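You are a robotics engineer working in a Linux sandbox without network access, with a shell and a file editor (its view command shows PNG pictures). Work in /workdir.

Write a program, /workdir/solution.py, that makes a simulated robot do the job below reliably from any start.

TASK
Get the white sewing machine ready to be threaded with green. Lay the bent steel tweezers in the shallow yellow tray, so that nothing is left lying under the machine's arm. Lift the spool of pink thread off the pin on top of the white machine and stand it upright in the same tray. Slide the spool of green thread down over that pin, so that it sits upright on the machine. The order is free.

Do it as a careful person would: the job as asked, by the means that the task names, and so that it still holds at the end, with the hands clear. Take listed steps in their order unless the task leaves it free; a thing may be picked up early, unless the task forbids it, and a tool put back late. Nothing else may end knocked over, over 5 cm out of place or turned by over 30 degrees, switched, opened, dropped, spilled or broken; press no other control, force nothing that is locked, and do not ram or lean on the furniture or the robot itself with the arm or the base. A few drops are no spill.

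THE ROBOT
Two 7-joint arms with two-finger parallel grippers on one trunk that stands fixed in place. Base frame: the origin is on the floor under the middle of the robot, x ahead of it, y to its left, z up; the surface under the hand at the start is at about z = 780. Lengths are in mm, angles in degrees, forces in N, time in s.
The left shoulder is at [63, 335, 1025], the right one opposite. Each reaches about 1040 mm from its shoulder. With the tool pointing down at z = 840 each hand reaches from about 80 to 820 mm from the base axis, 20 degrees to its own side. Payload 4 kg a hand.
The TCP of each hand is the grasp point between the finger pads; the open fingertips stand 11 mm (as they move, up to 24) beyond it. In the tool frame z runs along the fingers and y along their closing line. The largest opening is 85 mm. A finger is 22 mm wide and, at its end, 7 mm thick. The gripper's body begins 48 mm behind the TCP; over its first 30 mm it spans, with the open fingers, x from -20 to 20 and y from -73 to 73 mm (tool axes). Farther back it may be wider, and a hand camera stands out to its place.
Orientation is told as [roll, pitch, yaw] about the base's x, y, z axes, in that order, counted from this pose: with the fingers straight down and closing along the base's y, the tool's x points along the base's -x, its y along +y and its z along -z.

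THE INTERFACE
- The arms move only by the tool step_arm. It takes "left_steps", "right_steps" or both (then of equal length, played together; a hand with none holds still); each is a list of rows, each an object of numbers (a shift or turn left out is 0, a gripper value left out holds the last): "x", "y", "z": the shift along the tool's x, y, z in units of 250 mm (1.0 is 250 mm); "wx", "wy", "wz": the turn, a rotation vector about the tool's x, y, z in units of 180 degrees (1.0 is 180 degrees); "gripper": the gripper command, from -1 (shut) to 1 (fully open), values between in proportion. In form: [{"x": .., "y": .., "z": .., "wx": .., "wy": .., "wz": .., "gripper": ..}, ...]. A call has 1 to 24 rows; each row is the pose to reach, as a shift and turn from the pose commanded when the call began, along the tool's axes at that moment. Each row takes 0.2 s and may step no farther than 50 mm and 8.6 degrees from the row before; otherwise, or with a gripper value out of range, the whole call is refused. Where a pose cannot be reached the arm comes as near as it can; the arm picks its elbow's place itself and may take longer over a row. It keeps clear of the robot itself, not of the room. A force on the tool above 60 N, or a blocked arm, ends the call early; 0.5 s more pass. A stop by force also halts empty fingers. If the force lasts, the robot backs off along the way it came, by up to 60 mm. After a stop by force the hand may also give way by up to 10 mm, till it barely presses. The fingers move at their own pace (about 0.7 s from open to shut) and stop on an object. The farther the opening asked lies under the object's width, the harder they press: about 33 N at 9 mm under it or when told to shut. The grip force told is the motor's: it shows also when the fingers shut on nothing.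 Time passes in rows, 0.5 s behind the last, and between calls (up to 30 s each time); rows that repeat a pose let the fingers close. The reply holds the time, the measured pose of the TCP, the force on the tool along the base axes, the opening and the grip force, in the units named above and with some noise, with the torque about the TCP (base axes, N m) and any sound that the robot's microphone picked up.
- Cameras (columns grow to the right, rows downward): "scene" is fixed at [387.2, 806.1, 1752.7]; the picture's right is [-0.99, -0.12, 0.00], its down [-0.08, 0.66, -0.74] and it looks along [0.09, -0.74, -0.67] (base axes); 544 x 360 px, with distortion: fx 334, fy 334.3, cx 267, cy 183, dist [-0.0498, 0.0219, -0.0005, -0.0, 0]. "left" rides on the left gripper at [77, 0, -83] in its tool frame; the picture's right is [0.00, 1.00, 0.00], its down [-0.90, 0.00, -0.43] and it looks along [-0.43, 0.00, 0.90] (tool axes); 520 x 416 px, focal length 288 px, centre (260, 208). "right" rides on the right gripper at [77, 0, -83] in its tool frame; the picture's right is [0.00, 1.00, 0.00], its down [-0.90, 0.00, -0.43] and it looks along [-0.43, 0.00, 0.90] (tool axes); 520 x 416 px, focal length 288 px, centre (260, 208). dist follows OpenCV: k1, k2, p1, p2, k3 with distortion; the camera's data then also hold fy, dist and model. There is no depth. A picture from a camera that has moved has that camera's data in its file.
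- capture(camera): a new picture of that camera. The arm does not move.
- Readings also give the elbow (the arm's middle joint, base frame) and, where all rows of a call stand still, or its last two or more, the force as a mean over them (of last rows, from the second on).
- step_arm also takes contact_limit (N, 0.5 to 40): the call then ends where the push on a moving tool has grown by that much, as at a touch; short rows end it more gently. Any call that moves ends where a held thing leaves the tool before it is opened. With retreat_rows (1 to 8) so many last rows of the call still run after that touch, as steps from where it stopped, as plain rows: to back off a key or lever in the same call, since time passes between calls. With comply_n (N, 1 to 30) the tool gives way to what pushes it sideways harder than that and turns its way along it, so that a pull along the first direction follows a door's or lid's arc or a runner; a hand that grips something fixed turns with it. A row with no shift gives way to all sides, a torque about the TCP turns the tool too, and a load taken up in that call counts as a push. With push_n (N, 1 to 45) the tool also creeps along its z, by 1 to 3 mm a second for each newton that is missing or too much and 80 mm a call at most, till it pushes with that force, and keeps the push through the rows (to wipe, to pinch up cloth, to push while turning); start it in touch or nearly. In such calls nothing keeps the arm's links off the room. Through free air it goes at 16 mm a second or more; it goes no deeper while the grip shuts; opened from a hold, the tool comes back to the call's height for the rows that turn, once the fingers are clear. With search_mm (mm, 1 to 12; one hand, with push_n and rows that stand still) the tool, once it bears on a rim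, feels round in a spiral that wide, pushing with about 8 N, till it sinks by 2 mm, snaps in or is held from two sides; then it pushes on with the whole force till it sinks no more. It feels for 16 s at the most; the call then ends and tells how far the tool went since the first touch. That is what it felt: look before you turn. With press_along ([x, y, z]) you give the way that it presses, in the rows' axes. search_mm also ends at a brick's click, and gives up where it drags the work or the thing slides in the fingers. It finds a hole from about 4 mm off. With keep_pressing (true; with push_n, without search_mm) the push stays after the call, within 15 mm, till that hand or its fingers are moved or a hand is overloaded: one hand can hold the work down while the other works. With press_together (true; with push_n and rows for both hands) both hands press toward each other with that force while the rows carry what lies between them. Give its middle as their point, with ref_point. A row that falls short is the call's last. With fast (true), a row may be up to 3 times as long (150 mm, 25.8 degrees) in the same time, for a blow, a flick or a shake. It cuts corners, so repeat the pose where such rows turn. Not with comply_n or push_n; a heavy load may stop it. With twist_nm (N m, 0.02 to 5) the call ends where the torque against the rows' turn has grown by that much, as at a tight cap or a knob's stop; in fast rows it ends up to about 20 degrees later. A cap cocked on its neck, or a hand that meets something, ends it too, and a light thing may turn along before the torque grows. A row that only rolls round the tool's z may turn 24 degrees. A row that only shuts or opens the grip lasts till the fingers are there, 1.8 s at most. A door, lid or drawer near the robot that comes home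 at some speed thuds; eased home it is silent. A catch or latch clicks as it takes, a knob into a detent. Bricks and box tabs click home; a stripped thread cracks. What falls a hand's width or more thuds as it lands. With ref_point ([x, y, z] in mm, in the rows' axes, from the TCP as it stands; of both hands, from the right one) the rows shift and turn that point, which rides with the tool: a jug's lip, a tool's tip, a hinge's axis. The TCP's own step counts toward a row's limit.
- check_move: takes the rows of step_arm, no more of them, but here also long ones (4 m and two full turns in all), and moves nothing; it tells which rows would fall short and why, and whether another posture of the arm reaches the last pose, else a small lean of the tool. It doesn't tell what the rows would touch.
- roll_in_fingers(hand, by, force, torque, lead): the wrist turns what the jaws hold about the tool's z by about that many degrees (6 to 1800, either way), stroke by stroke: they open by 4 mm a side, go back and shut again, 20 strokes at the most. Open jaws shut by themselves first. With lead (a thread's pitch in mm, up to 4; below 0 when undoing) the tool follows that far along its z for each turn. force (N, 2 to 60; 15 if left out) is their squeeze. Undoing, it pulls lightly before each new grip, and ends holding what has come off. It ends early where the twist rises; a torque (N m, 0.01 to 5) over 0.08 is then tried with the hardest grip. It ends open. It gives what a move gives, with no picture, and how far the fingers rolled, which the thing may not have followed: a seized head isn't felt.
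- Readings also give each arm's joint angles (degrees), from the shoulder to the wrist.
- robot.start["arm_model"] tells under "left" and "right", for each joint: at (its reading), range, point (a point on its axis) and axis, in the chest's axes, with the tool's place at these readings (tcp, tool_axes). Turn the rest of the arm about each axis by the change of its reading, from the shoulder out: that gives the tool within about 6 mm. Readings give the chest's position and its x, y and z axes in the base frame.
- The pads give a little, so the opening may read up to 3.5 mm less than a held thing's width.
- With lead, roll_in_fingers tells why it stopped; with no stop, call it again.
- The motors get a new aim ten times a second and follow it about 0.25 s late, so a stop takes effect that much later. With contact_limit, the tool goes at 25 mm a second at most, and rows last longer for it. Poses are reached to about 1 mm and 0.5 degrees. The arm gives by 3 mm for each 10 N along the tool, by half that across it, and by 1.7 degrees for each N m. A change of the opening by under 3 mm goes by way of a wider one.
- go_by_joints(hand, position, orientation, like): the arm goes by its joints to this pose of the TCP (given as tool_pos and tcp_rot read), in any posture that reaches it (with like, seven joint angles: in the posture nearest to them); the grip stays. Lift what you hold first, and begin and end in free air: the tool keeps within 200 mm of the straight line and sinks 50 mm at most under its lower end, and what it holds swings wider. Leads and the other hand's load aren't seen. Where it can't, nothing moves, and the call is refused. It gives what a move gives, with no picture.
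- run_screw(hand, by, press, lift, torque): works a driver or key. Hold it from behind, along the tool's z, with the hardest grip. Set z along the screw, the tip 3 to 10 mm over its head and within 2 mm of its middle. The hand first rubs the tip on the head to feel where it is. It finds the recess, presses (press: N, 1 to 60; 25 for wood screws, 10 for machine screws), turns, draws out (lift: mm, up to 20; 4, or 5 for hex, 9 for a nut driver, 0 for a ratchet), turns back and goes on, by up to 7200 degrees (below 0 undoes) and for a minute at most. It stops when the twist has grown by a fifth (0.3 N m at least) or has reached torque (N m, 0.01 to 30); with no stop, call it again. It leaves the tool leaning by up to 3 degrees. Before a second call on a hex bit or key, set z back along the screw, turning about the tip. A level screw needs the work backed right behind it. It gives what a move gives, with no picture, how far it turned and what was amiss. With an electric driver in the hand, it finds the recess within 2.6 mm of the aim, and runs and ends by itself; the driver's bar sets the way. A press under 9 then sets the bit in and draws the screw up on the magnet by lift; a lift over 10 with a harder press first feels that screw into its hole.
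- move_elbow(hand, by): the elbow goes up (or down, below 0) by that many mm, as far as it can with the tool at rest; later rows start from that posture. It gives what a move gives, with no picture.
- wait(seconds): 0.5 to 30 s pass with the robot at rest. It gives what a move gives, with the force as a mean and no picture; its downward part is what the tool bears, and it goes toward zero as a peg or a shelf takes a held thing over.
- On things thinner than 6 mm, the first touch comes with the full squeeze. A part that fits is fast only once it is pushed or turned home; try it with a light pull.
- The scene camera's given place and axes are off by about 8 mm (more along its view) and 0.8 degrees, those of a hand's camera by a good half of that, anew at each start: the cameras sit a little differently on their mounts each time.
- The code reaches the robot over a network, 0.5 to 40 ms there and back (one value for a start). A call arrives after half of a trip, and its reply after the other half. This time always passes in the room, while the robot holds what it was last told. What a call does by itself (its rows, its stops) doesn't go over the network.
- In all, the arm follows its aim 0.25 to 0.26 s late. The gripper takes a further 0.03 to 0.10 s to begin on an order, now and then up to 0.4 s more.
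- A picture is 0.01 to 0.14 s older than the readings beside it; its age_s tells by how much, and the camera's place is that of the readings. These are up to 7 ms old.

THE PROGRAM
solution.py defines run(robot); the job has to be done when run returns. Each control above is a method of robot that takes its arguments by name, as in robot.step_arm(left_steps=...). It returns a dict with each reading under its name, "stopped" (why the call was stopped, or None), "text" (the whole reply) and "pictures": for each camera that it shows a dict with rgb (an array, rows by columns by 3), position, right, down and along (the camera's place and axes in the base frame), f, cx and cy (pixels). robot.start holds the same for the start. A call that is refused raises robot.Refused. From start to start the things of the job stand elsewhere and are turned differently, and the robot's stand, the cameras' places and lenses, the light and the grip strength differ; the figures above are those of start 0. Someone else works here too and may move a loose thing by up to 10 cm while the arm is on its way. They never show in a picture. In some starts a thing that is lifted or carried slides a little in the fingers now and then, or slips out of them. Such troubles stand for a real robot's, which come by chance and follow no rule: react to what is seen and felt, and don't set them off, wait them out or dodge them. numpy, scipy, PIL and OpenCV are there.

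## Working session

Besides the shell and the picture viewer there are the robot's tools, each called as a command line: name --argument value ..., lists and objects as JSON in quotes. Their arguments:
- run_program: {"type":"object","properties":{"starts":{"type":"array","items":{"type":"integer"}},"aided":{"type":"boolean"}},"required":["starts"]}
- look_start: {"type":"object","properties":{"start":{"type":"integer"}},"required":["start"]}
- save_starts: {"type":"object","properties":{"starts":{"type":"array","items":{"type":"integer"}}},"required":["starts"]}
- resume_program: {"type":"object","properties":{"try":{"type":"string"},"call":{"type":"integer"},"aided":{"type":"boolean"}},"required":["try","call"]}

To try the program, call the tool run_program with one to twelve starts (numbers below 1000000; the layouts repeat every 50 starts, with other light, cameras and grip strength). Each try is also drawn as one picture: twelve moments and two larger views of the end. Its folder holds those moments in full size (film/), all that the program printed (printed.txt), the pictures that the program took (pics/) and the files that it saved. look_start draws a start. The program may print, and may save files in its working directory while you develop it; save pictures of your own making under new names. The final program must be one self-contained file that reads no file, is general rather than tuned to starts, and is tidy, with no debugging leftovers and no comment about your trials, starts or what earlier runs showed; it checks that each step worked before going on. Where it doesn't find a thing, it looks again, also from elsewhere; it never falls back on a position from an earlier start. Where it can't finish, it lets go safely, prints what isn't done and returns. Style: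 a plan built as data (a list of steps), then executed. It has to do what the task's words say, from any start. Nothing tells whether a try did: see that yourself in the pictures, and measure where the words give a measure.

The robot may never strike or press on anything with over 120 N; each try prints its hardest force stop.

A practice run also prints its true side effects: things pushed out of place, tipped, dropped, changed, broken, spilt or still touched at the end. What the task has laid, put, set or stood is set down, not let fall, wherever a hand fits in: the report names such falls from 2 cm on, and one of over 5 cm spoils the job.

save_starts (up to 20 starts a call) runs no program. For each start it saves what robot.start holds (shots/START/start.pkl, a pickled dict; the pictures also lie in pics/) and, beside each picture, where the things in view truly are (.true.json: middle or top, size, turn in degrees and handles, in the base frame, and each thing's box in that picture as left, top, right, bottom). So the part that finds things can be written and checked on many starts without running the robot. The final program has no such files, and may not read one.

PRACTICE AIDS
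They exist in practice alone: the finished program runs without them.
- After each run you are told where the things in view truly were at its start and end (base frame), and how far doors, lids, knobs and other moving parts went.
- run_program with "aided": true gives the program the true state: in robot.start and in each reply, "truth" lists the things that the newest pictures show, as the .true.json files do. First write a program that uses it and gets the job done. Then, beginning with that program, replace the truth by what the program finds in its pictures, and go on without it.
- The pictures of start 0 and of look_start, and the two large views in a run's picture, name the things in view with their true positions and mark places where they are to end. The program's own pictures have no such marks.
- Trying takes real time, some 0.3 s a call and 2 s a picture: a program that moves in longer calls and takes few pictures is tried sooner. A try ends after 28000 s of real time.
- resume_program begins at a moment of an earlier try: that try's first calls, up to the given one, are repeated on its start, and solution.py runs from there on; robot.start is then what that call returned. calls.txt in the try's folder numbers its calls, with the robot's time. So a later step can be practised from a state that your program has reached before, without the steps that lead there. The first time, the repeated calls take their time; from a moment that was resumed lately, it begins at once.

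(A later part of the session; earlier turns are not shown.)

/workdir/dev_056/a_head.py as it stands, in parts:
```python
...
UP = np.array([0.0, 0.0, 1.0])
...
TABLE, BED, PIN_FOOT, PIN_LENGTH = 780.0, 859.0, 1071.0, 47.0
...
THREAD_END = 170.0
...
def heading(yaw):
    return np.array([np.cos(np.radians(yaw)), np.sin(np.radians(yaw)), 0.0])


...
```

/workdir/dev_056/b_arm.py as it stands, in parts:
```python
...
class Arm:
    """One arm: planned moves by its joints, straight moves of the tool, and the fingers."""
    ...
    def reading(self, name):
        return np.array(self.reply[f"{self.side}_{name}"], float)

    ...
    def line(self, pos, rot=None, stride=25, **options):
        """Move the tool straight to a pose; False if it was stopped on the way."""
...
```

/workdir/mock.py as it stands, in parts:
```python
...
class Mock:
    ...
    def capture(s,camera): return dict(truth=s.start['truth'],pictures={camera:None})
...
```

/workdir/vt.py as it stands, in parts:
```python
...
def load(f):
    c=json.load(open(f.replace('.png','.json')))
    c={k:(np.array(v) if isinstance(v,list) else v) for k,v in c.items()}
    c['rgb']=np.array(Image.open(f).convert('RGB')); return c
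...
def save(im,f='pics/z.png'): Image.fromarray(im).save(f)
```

View /workdir/runs/056_start35/film.png

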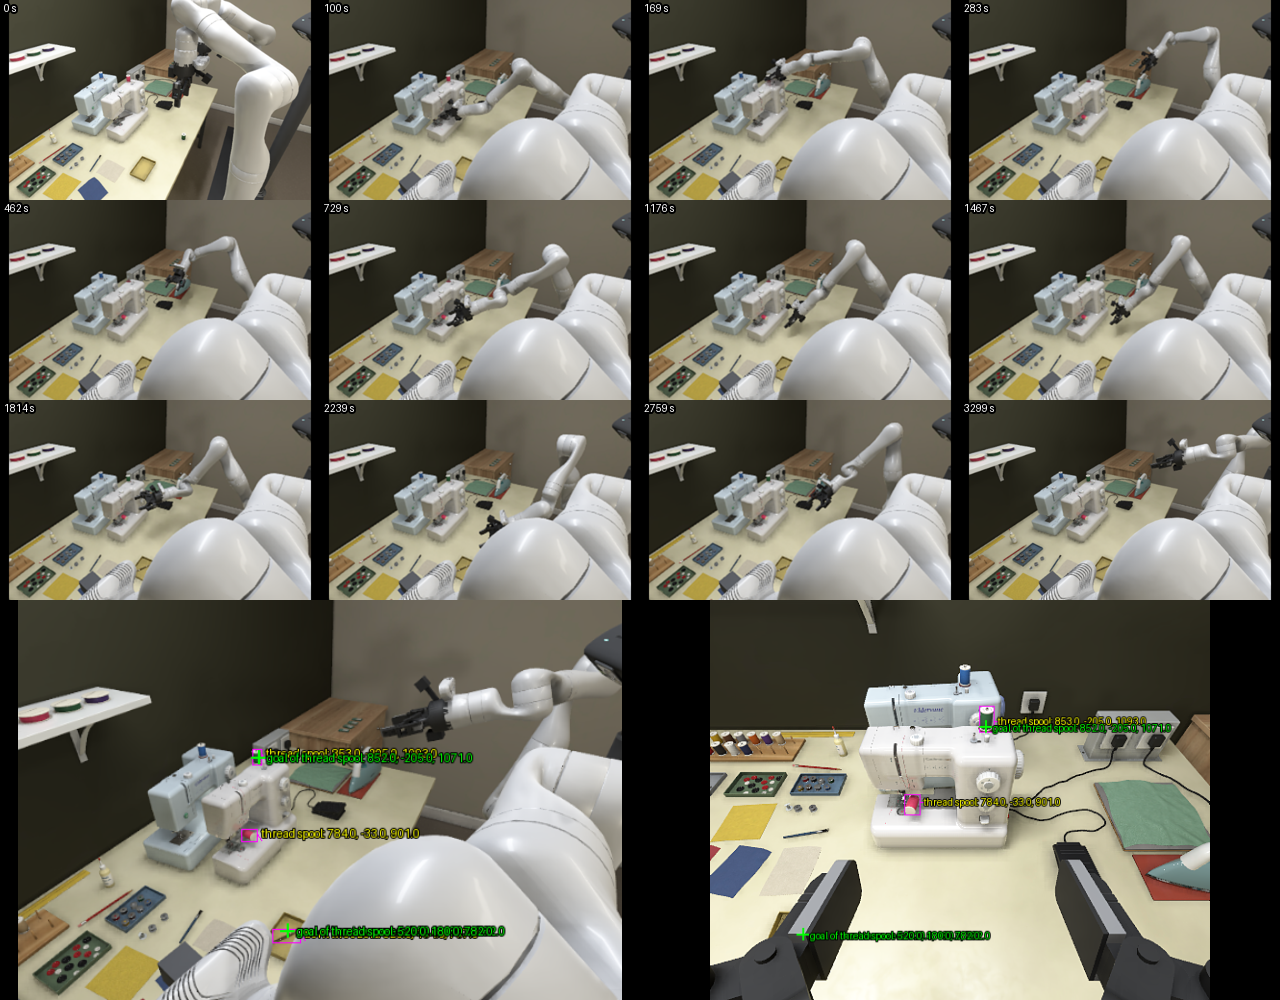

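```bash
cd /workdir && python3 - <<'E'
from PIL import Image
import glob,json,numpy as np
r='runs/056_start35/pics/'
ps=sorted(glob.glob(r+'*_right.png'),key=lambda f:int(f.split('/')[-1].split('_')[0]))
T=np.array([784,-33,901.]); near=[]
for f in ps[:60]:
    d=json.load(open(f[:-4]+'.json')); v=T-d['position']
    if np.linalg.norm(v)<260 and v@d['along']/np.linalg.norm(v)>.85 and int(f.split('/')[-1].split('_')[0])>80: near.append(f)
sel=[r+n+'_right.png' for n in('065','072','075')]+near[:3]
print(sel)
o=Image.new('RGB',(650*3,520*2))
for k,f in enumerate(sel): o.paste(Image.open(f).convert('RGB').resize((650,520),Image.LANCZOS),(k%3*650,k//3*520))
o.save('pics/z.png')
for f in sel[:3]:
    d=json.load(open(f[:-4]+'.json')); print(np.round(d['position']),np.round(d['along'],2))
E
```

```text
['runs/056_start35/pics/065_right.png', 'runs/056_start35/pics/072_right.png', 'runs/056_start35/pics/075_right.png', 'runs/056_start35/pics/105_right.png', 'runs/056_start35/pics/109_right.png', 'runs/056_start35/pics/121_right.png']
[ 743. -208. 1276.] [ 0.57  0.01 -0.82]
[ 812. -206. 1210.] [ 0.57  0.01 -0.82]
[ 812. -206. 1271.] [ 0.57  0.01 -0.82]
```

View /workdir/pics/z.png

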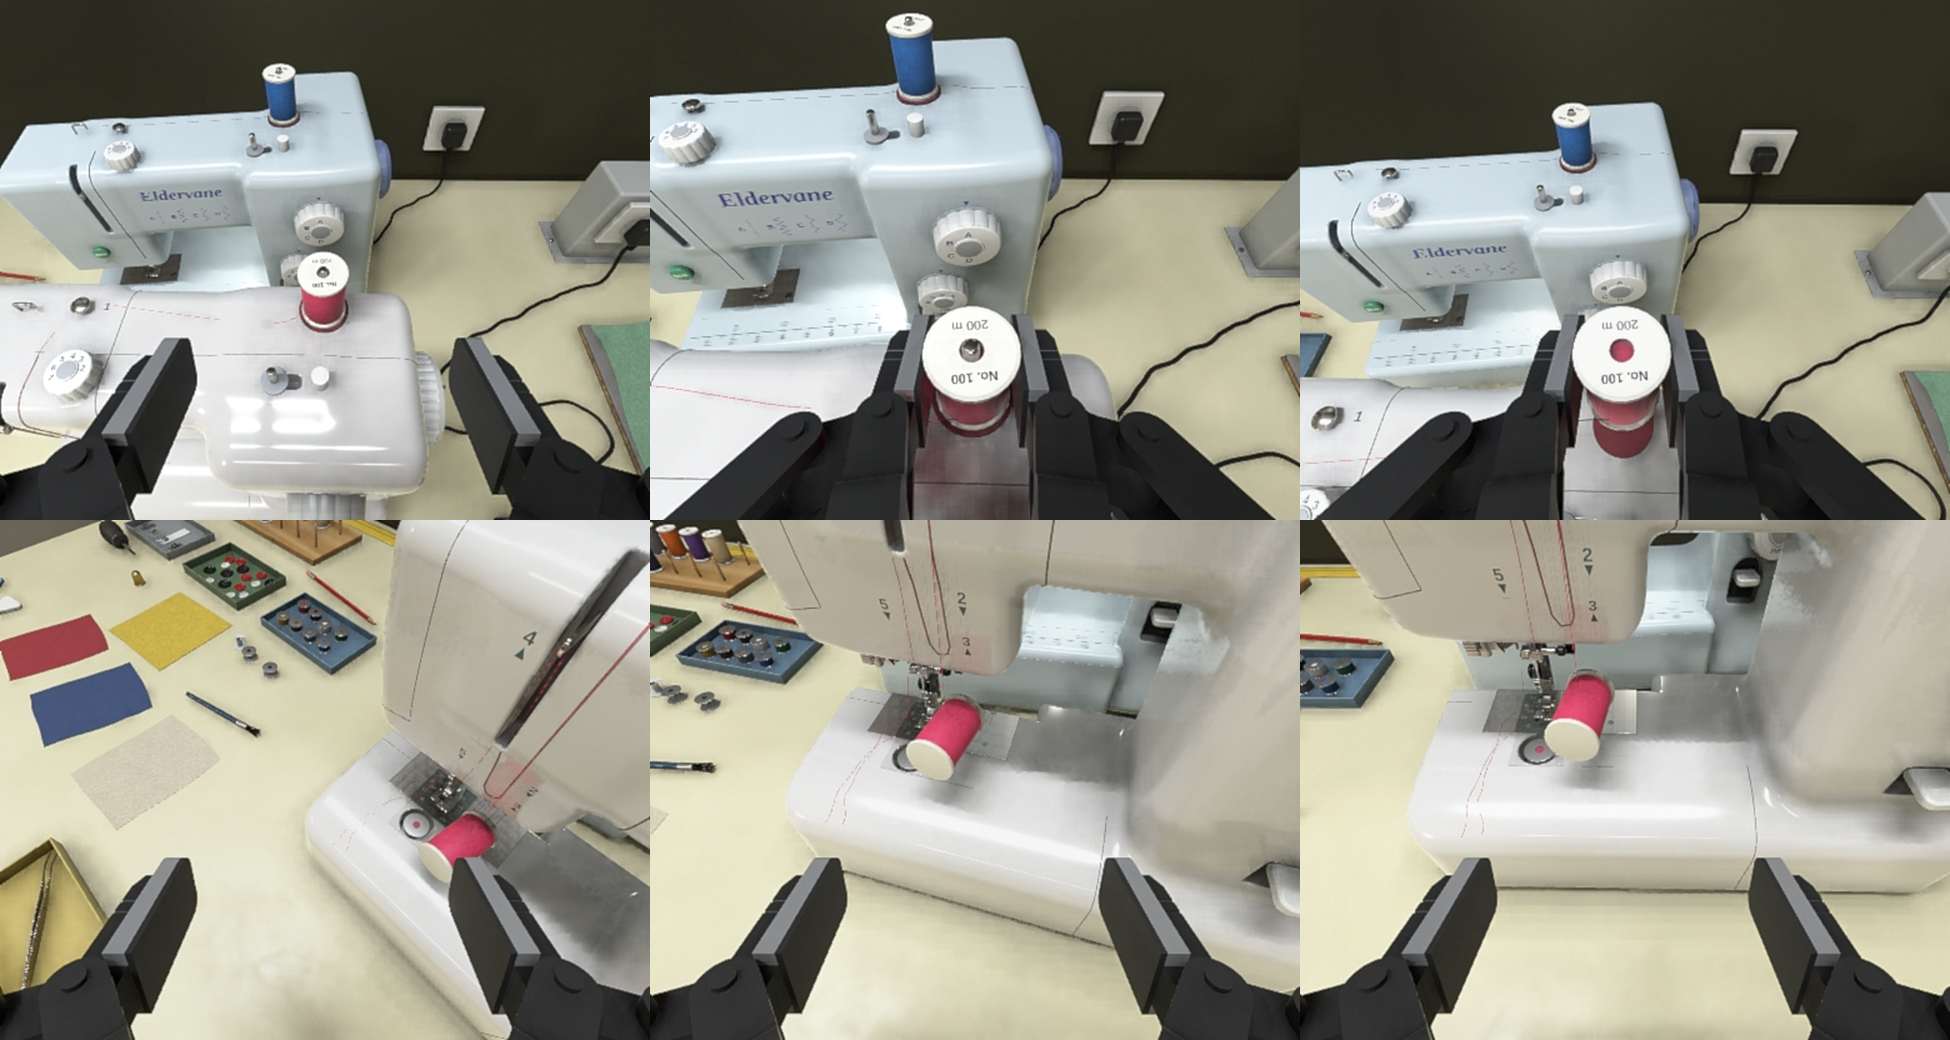

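```bash
cd /workdir && cat > dev/x_draw.py <<'E'


def run(robot):
    np.set_printoptions(precision=1, suppress=True, linewidth=200)
    arm = Arm(robot, "right", lambda: [])
    def show(tag):
        print(tag, arm.reading("tool_pos"), arm.reading("ft_force"), "gap", arm.gap, str(arm.reply["stopped"])[:60])
    show("start")
    back, rise = -heading(0), UP * (THREAD_END - PIN_LENGTH)
    for shift in [(rise + 70 * back) / 4] * 4 + [80 * back] * 2:
        arm.line(arm.pos + shift, stride=8); show("step")
    robot.capture(camera="right")
E
cat dev/a_head.py dev/b_arm.py dev/x_draw.py > solution.py; for r in 056_start34 056_start40 048_start275; do echo $r; sed -n 50,72p runs/$r/calls.txt | tr '\n' ';'; echo; done
```

```text
056_start34
50 164.5 s capture;51 171.6 s go_by_joints;52 172.7 s wait;53 172.7 s capture;54 176.6 s step_arm;55 177.7 s step_arm;56 182.0 s step_arm;57 184.6 s step_arm;58 185.6 s wait;59 185.6 s capture;60 189.9 s step_arm;61 190.9 s wait;62 190.9 s capture;63 193.0 s step_arm;64 197.2 s step_arm;65 202.0 s step_arm;66 211.9 s go_by_joints;67 215.0 s go_by_joints;68 220.3 s go_by_joints;69 221.8 s step_arm;70 222.8 s wait;71 222.9 s capture;72 230.7 s go_by_joints;
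056_start40
50 184.4 s capture;51 192.7 s go_by_joints;52 193.7 s wait;53 193.8 s capture;54 197.1 s step_arm;55 198.2 s step_arm;56 202.6 s step_arm;57 205.3 s step_arm;58 206.3 s wait;59 206.3 s capture;60 210.4 s step_arm;61 211.4 s wait;62 211.5 s capture;63 213.4 s step_arm;64 216.2 s step_arm;65 222.3 s go_by_joints;66 225.2 s go_by_joints;67 226.7 s step_arm;68 227.7 s wait;69 227.7 s capture;70 234.0 s go_by_joints;71 235.1 s wait;72 235.1 s capture;
048_start275
50 151.2 s capture;51 154.2 s step_arm;52 158.5 s step_arm;53 161.3 s step_arm;54 162.3 s wait;55 162.3 s capture;56 165.9 s step_arm;57 166.9 s wait;58 166.9 s capture;59 168.4 s step_arm;60 172.5 s step_arm;61 177.2 s step_arm;62 186.4 s go_by_joints;63 188.7 s go_by_joints;64 193.8 s go_by_joints;65 195.4 s step_arm;66 196.4 s wait;67 196.4 s capture;68 202.7 s go_by_joints;69 203.7 s wait;70 203.7 s capture;71 208.8 s go_by_joints;72 209.8 s wait;
```

resume_program --try "056_start35" --call 60

```text
start 35: the program ran to its end; ended at 193 s after 7 calls; force stops 0; side effects: spool pink tipped; spool pink was dropped, not set down; picture: runs/057_start35/film.png
truly, at the start (base frame, mm): bent tweezers middle [818.0, -76.0, 865.0], turned 62.0 degrees; empty parts tray top [520.0, 180.0, 782.0], turned -90.0 degrees; thread spool middle [852.0, -205.0, 1093.0], turned 96.0 degrees; thread spool middle [405.0, -141.0, 801.0], turned 102.0 degrees; front machine spool pin top [852.0, -205.0, 1071.0], turned -90.0 degrees
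truly, at the end (base frame, mm): bent tweezers middle [524.0, 182.0, 787.0], turned 57.0 degrees; empty parts tray top [520.0, 180.0, 782.0], turned -90.0 degrees; thread spool middle [784.0, -33.0, 901.0], turned 167.0 degrees; thread spool middle [405.0, -141.0, 801.0], turned 102.0 degrees; front machine spool pin top [852.0, -205.0, 1071.0], turned -90.0 degrees; front machine bobbin winder middle [806.0, -178.0, 1076.0], slid to 0.0 (shut 0.0, open 10.0); front machine stitch dial middle [746.0, -208.0, 1010.0], turned to 0.0 degrees (shut 0.0, open 180.0); front machine tension dial middle [808.0, -62.0, 1073.0], turned to 80.0 degrees (shut 0.0, open 200.0); front machine handwheel middle [816.0, -278.0, 1000.0], turned to -0.0 degrees (shut 0.0, open 360.0); front machine stitch length dial middle [746.0, -208.0, 944.0], turned to 40.0 degrees (shut 0.0, open 120.0); front machine reverse lever middle [745.0, -208.0, 890.0], slid to -0.0 (shut 0.0, open 13.0); sewing machine middle [807.0, -102.0, 949.0], turned -90.0 degrees
truly, parts that move: front machine stitch dial turns from 0 (shut) to 180 (open) degrees: 0 at the start, 0 to 0 on the way, 0 at the end; front machine stitch length dial turns from 0 (shut) to 120 (open) degrees: 40 at the start, 40 to 40 on the way, 40 at the end; front machine tension dial turns from 0 (shut) to 200 (open) degrees: 80 at the start, 80 to 80 on the way, 80 at the end; front machine handwheel turns from 0 (shut) to 360 (open) degrees: -0 at the start, -0 to -0 on the way, -0 at the end; front machine reverse lever slides from 0 (shut) to 13 (open) mm: -0 at the start, -0 to -0 on the way, -0 at the end; tweezers leg turns from 0 (shut) to 3 (open) degrees: -0 at the start, -0 to 3.1 on the way, -0 at the end; rear machine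 stitch dial turns from 0 (shut) to 180 (open) degrees: 0 at the start, 0 to 0 on the way, 0 at the end; front machine presser foot slides from 0 (shut) to 9 (open) mm: -0 at the start, -0 to -0 on the way, -0 at the end
start [ 846.4 -205.4 1163.1] [ 0.1  0.2 -0.4] gap 27.7 None
step [ 829.1 -205.5 1194.4] [ 0.7  0.1 -0.1] gap 27.7 None
step [ 812.1 -205.5 1225.4] [1.  0.3 0.2] gap 0.0 stopped in row 5 (right hand): the held thing left the tool;
step [ 795.4 -206.  1256.7] [ 0.8 -0.2 -0.1] gap 0.0 None
step [ 776.9 -205.5 1287.5] [-0.5 -0.1 -0.6] gap 0.0 None
step [ 697.1 -205.4 1286.7] [ 0.7 -0.1 -0.5] gap 0.0 None
step [ 617.1 -205.2 1287. ] [ 0.2 -0.3  0.3] gap 0.0 None
```

resume_program --try "056_start35" --call 59

```text
start 35: the program ran to its end; ended at 191 s after 7 calls; force stops 0; side effects: spool pink tipped; picture: runs/058_start35/film.png
truly, at the start (base frame, mm): bent tweezers middle [818.0, -76.0, 865.0], turned 62.0 degrees; empty parts tray top [520.0, 180.0, 782.0], turned -90.0 degrees; thread spool middle [852.0, -205.0, 1093.0], turned 96.0 degrees; thread spool middle [405.0, -141.0, 801.0], turned 102.0 degrees; front machine spool pin top [852.0, -205.0, 1071.0], turned -90.0 degrees
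truly, at the end (base frame, mm): bent tweezers middle [524.0, 182.0, 787.0], turned 57.0 degrees; empty parts tray top [520.0, 180.0, 782.0], turned -90.0 degrees; thread spool middle [802.0, -97.0, 1080.0], turned -66.0 degrees; thread spool middle [405.0, -141.0, 801.0], turned 102.0 degrees; front machine spool pin top [852.0, -205.0, 1071.0], turned -90.0 degrees; front machine bobbin winder middle [806.0, -178.0, 1076.0], slid to 0.0 (shut 0.0, open 10.0); front machine stitch dial middle [746.0, -208.0, 1010.0], turned to 0.0 degrees (shut 0.0, open 180.0); front machine tension dial middle [808.0, -62.0, 1073.0], turned to 80.0 degrees (shut 0.0, open 200.0); front machine handwheel middle [816.0, -278.0, 1000.0], turned to -0.0 degrees (shut 0.0, open 360.0); front machine stitch length dial middle [746.0, -208.0, 944.0], turned to 40.0 degrees (shut 0.0, open 120.0); front machine reverse lever middle [745.0, -208.0, 890.0], slid to -0.0 (shut 0.0, open 13.0); sewing machine middle [807.0, -102.0, 949.0], turned -90.0 degrees
truly, parts that move: front machine stitch dial turns from 0 (shut) to 180 (open) degrees: 0 at the start, 0 to 0 on the way, 0 at the end; front machine stitch length dial turns from 0 (shut) to 120 (open) degrees: 40 at the start, 40 to 40 on the way, 40 at the end; front machine tension dial turns from 0 (shut) to 200 (open) degrees: 80 at the start, 80 to 80 on the way, 80 at the end; front machine handwheel turns from 0 (shut) to 360 (open) degrees: -0 at the start, -0 to -0 on the way, -0 at the end; front machine reverse lever slides from 0 (shut) to 13 (open) mm: -0 at the start, -0 to -0 on the way, -0 at the end; tweezers leg turns from 0 (shut) to 3 (open) degrees: -0 at the start, -0 to 3.1 on the way, -0 at the end; rear machine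 stitch dial turns from 0 (shut) to 180 (open) degrees: 0 at the start, 0 to 0 on the way, 0 at the end; front machine presser foot slides from 0 (shut) to 9 (open) mm: -0 at the start, -0 to -0 on the way, -0 at the end
start [ 846.6 -205.7 1163.1] [-0.8  0.1 -0.2] gap 27.7 None
step [ 829.1 -205.7 1193.9] [ 0.7  0.1 -0.2] gap 27.7 None
step [ 811.6 -206.1 1225.4] [1.  0.3 0.2] gap 0.0 stopped in row 5 (right hand): the held thing left the tool;
step [ 794.1 -206.  1256.1] [ 0.7 -0.2 -0.1] gap 0.0 None
step [ 777.  -206.4 1287.1] [-0.4 -0.1 -0.7] gap 0.0 None
step [ 696.7 -206.2 1287. ] [-0.3  0.5  0.1] gap 0.0 None
step [ 616.9 -206.  1286.5] [ 0.4  0.1 -0.5] gap 0.0 None
```

```bash
cd /workdir && cat > dev/x_draw.py <<'E'


def run(robot):
    np.set_printoptions(precision=1, suppress=True, linewidth=200)
    arm = Arm(robot, "right", lambda: [])
    def show(tag):
        print(tag, arm.reading("tool_pos"), arm.reading("ft_force"), "gap", arm.gap, arm.reading("gripper_force"), str(arm.reply["stopped"])[:70])
    back, rise = -heading(0), UP * (THREAD_END - PIN_LENGTH)
    for k in range(16):
        arm.line(arm.pos + (rise + 70 * back) / 20, stride=8, contact_limit=3); show(k)
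        if k in (2, 5, 7): robot.capture(camera="right")
        if arm.gap < 20: break
    robot.capture(camera="right")
E
cat dev/a_head.py dev/b_arm.py dev/x_draw.py > solution.py
```

```text
(no output)
```

resume_program --try "056_start35" --call 60

```text
start 35: the program ran to its end; ended at 188 s after 12 calls; force stops 0; side effects: spool pink tipped; spool pink was dropped, not set down; picture: runs/059_start35/film.png
truly, at the start (base frame, mm): bent tweezers middle [818.0, -76.0, 865.0], turned 62.0 degrees; empty parts tray top [520.0, 180.0, 782.0], turned -90.0 degrees; thread spool middle [852.0, -205.0, 1093.0], turned 96.0 degrees; thread spool middle [405.0, -141.0, 801.0], turned 102.0 degrees; front machine spool pin top [852.0, -205.0, 1071.0], turned -90.0 degrees
truly, at the end (base frame, mm): bent tweezers middle [524.0, 182.0, 787.0], turned 57.0 degrees; empty parts tray top [520.0, 180.0, 782.0], turned -90.0 degrees; thread spool middle [826.0, -209.0, 1082.0], turned 10.0 degrees; front machine spool pin top [852.0, -205.0, 1071.0], turned -90.0 degrees; thread from the spool middle [826.0, -123.0, 1087.0]; front machine tension dial middle [808.0, -62.0, 1073.0], turned to 80.0 degrees (shut 0.0, open 200.0); front machine stitch dial middle [746.0, -208.0, 1010.0], turned to 0.0 degrees (shut 0.0, open 180.0); rear machine bobbin winder middle [1010.0, -141.0, 1073.0], slid to 0.0 (shut 0.0, open 10.0); front machine take-up lever middle [791.0, -19.0, 1047.0], slid to 0.0 (shut 0.0, open 46.0); rear machine stitch dial middle [973.0, -199.0, 1008.0], turned to 0.0 degrees (shut 0.0, open 180.0); thread spool middle [1058.0, -163.0, 1093.0], turned 65.0 degrees; front machine stitch length dial middle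 [746.0, -208.0, 944.0], turned to 40.0 degrees (shut 0.0, open 120.0); rear machine tension dial middle [1000.0, -25.0, 1073.0], turned to 80.0 degrees (shut 0.0, open 200.0); sewing machine middle [807.0, -102.0, 949.0], turned -90.0 degrees; rear machine stitch length dial middle [971.0, -175.0, 930.0], turned to 40.0 degrees (shut 0.0, open 120.0); front machine reverse lever middle [745.0, -208.0, 890.0], slid to -0.0 (shut 0.0, open 13.0)
truly, parts that move: front machine bobbin winder slides from 0 (shut) to 10 (open) mm: 0 at the start, 0 to 0 on the way, 0 at the end; front machine tension dial turns from 0 (shut) to 200 (open) degrees: 80 at the start, 80 to 80 on the way, 80 at the end; front machine stitch dial turns from 0 (shut) to 180 (open) degrees: 0 at the start, 0 to 0 on the way, 0 at the end; rear machine bobbin winder slides from 0 (shut) to 10 (open) mm: 0 at the start, 0 to 0 on the way, 0 at the end; rear machine stitch dial turns from 0 (shut) to 180 (open) degrees: 0 at the start, 0 to 0 on the way, 0 at the end; front machine stitch length dial turns from 0 (shut) to 120 (open) degrees: 40 at the start, 40 to 40 on the way, 40 at the end; rear machine tension dial turns from 0 (shut) to 200 (open) degrees: 80 at the start, 80 to 80 on the way, 80 at the end; rear machine stitch length dial turns from 0 (shut) to 120 (open) degrees: 40 at the start, 40 to 40 on the way, 40 at the end
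0 [ 842.8 -205.9 1169.6] [ 0.6 -0.3  0. ] gap 27.7 24.5 None
1 [ 839.5 -205.2 1175. ] [-0.5 -0.4  0.7] gap 27.7 23.8 None
2 [ 836.1 -206.2 1181.3] [-0.3  0.8  0.1] gap 27.7 24.4 None
3 [ 831.8 -206.1 1187.2] [-0.6  0.9 -0.9] gap 27.7 24.6 None
4 [ 829.  -205.7 1193.9] [ 0.1  1.1 -0.5] gap 27.7 24.5 None
5 [ 825.3 -206.2 1199.8] [-0.2  1.  -0.3] gap 27.7 24.5 None
6 [ 822.7 -206.4 1205.9] [-0.2  0.2 -0.2] gap 28.0 0.0 None
7 [ 819.1 -206.  1212.7] [ 0.5 -1.2 -0.8] gap 0.0 20.7 stopped in row 1 (right hand): the held thing left the tool; the comma
```

```bash
cd /workdir && cp final_056.py solution.py; cat dev/x_res.py; cat tv22.py; ls runs/058_start35/pics runs/059_start35/pics
```

```text
_init = Job.__init__
def init(j, robot):
    _init(j, robot)
    j.set_machine(np.array([852, -205, 1071.]))
    j.things = {"tray": Tray(np.array([520, 180, 782.]), heading(90)), "tweezers": Tweezers(np.array([522, 181, 786.]), heading(57)),
                "green spool": Spool(np.array([581, -1, 801.5]), UP), "pink spool": Spool(np.array([812, -205, 1075.]), UP)}
    j.fallen = {"pink spool"}
Job.__init__ = init
from vd import *
import collections
R=pickle.load(open('tv21_0.pkl','rb'))+pickle.load(open('tv21_1.pkl','rb'))
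print(len(R),'mean t',np.mean([r['t'] for r in R]))
C=collections.Counter(); ims=[]; D=collections.defaultdict(list)
def st(t): return '-' if not t else 'U' if t[1][2]>.9 else 'I' if t[1][2]<-.9 else 'L'
for r in R:
    o=r.get('truth'); tt='?' if not o else 'U' if o['tilt']<20 else 'I' if o['tilt']>160 else 'L'
    err=lambda t: np.linalg.norm((t[0]-(o.get('centre') or o['top']))[:2]) if t and o else -1
    k=(tt,st(r['old']),st(r['new'])); C[k]+=1
    if r['new'] and o and r['new'][0][2]<1000 and r['depth'] is not None: D[tt].append(r['depth'])
    odd=(o and (st(r['new'])!=tt or err(r['new'])>12 or (r['old'] and err(r['new'])>err(r['old'])+2))) or (not o and (r['new'] or r['old']))
    if odd:
        print(len(ims),r['run'],r['tag'],r['c'],k,'err %.0f %.0f'%(err(r['old']),err(r['new'])),o and ('depth',r['depth'] and round(float(r['depth']),2),'dist %d cos %.2f'%(r['dist'],r['cos'])))
        if r.get('crop') is not None: im=r['crop'].copy(); cv2.putText(im,str(len(ims)),(2,12),0,.45,(255,0,0),1); ims.append(im)
print(sorted(C.items()))
for k,d in D.items(): print(k,len(d),np.percentile(d,[0,1,5,50,100]) if k=='U' else np.sort(d))
if ims: grid(ims,10)
runs/058_start35/pics:
077_right.json
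077_right.png
085_right.json
085_right.png

runs/059_start35/pics:
083_right.json
083_right.png
087_right.json
087_right.png
090_right.json
090_right.png
091_right.json
091_right.png
```

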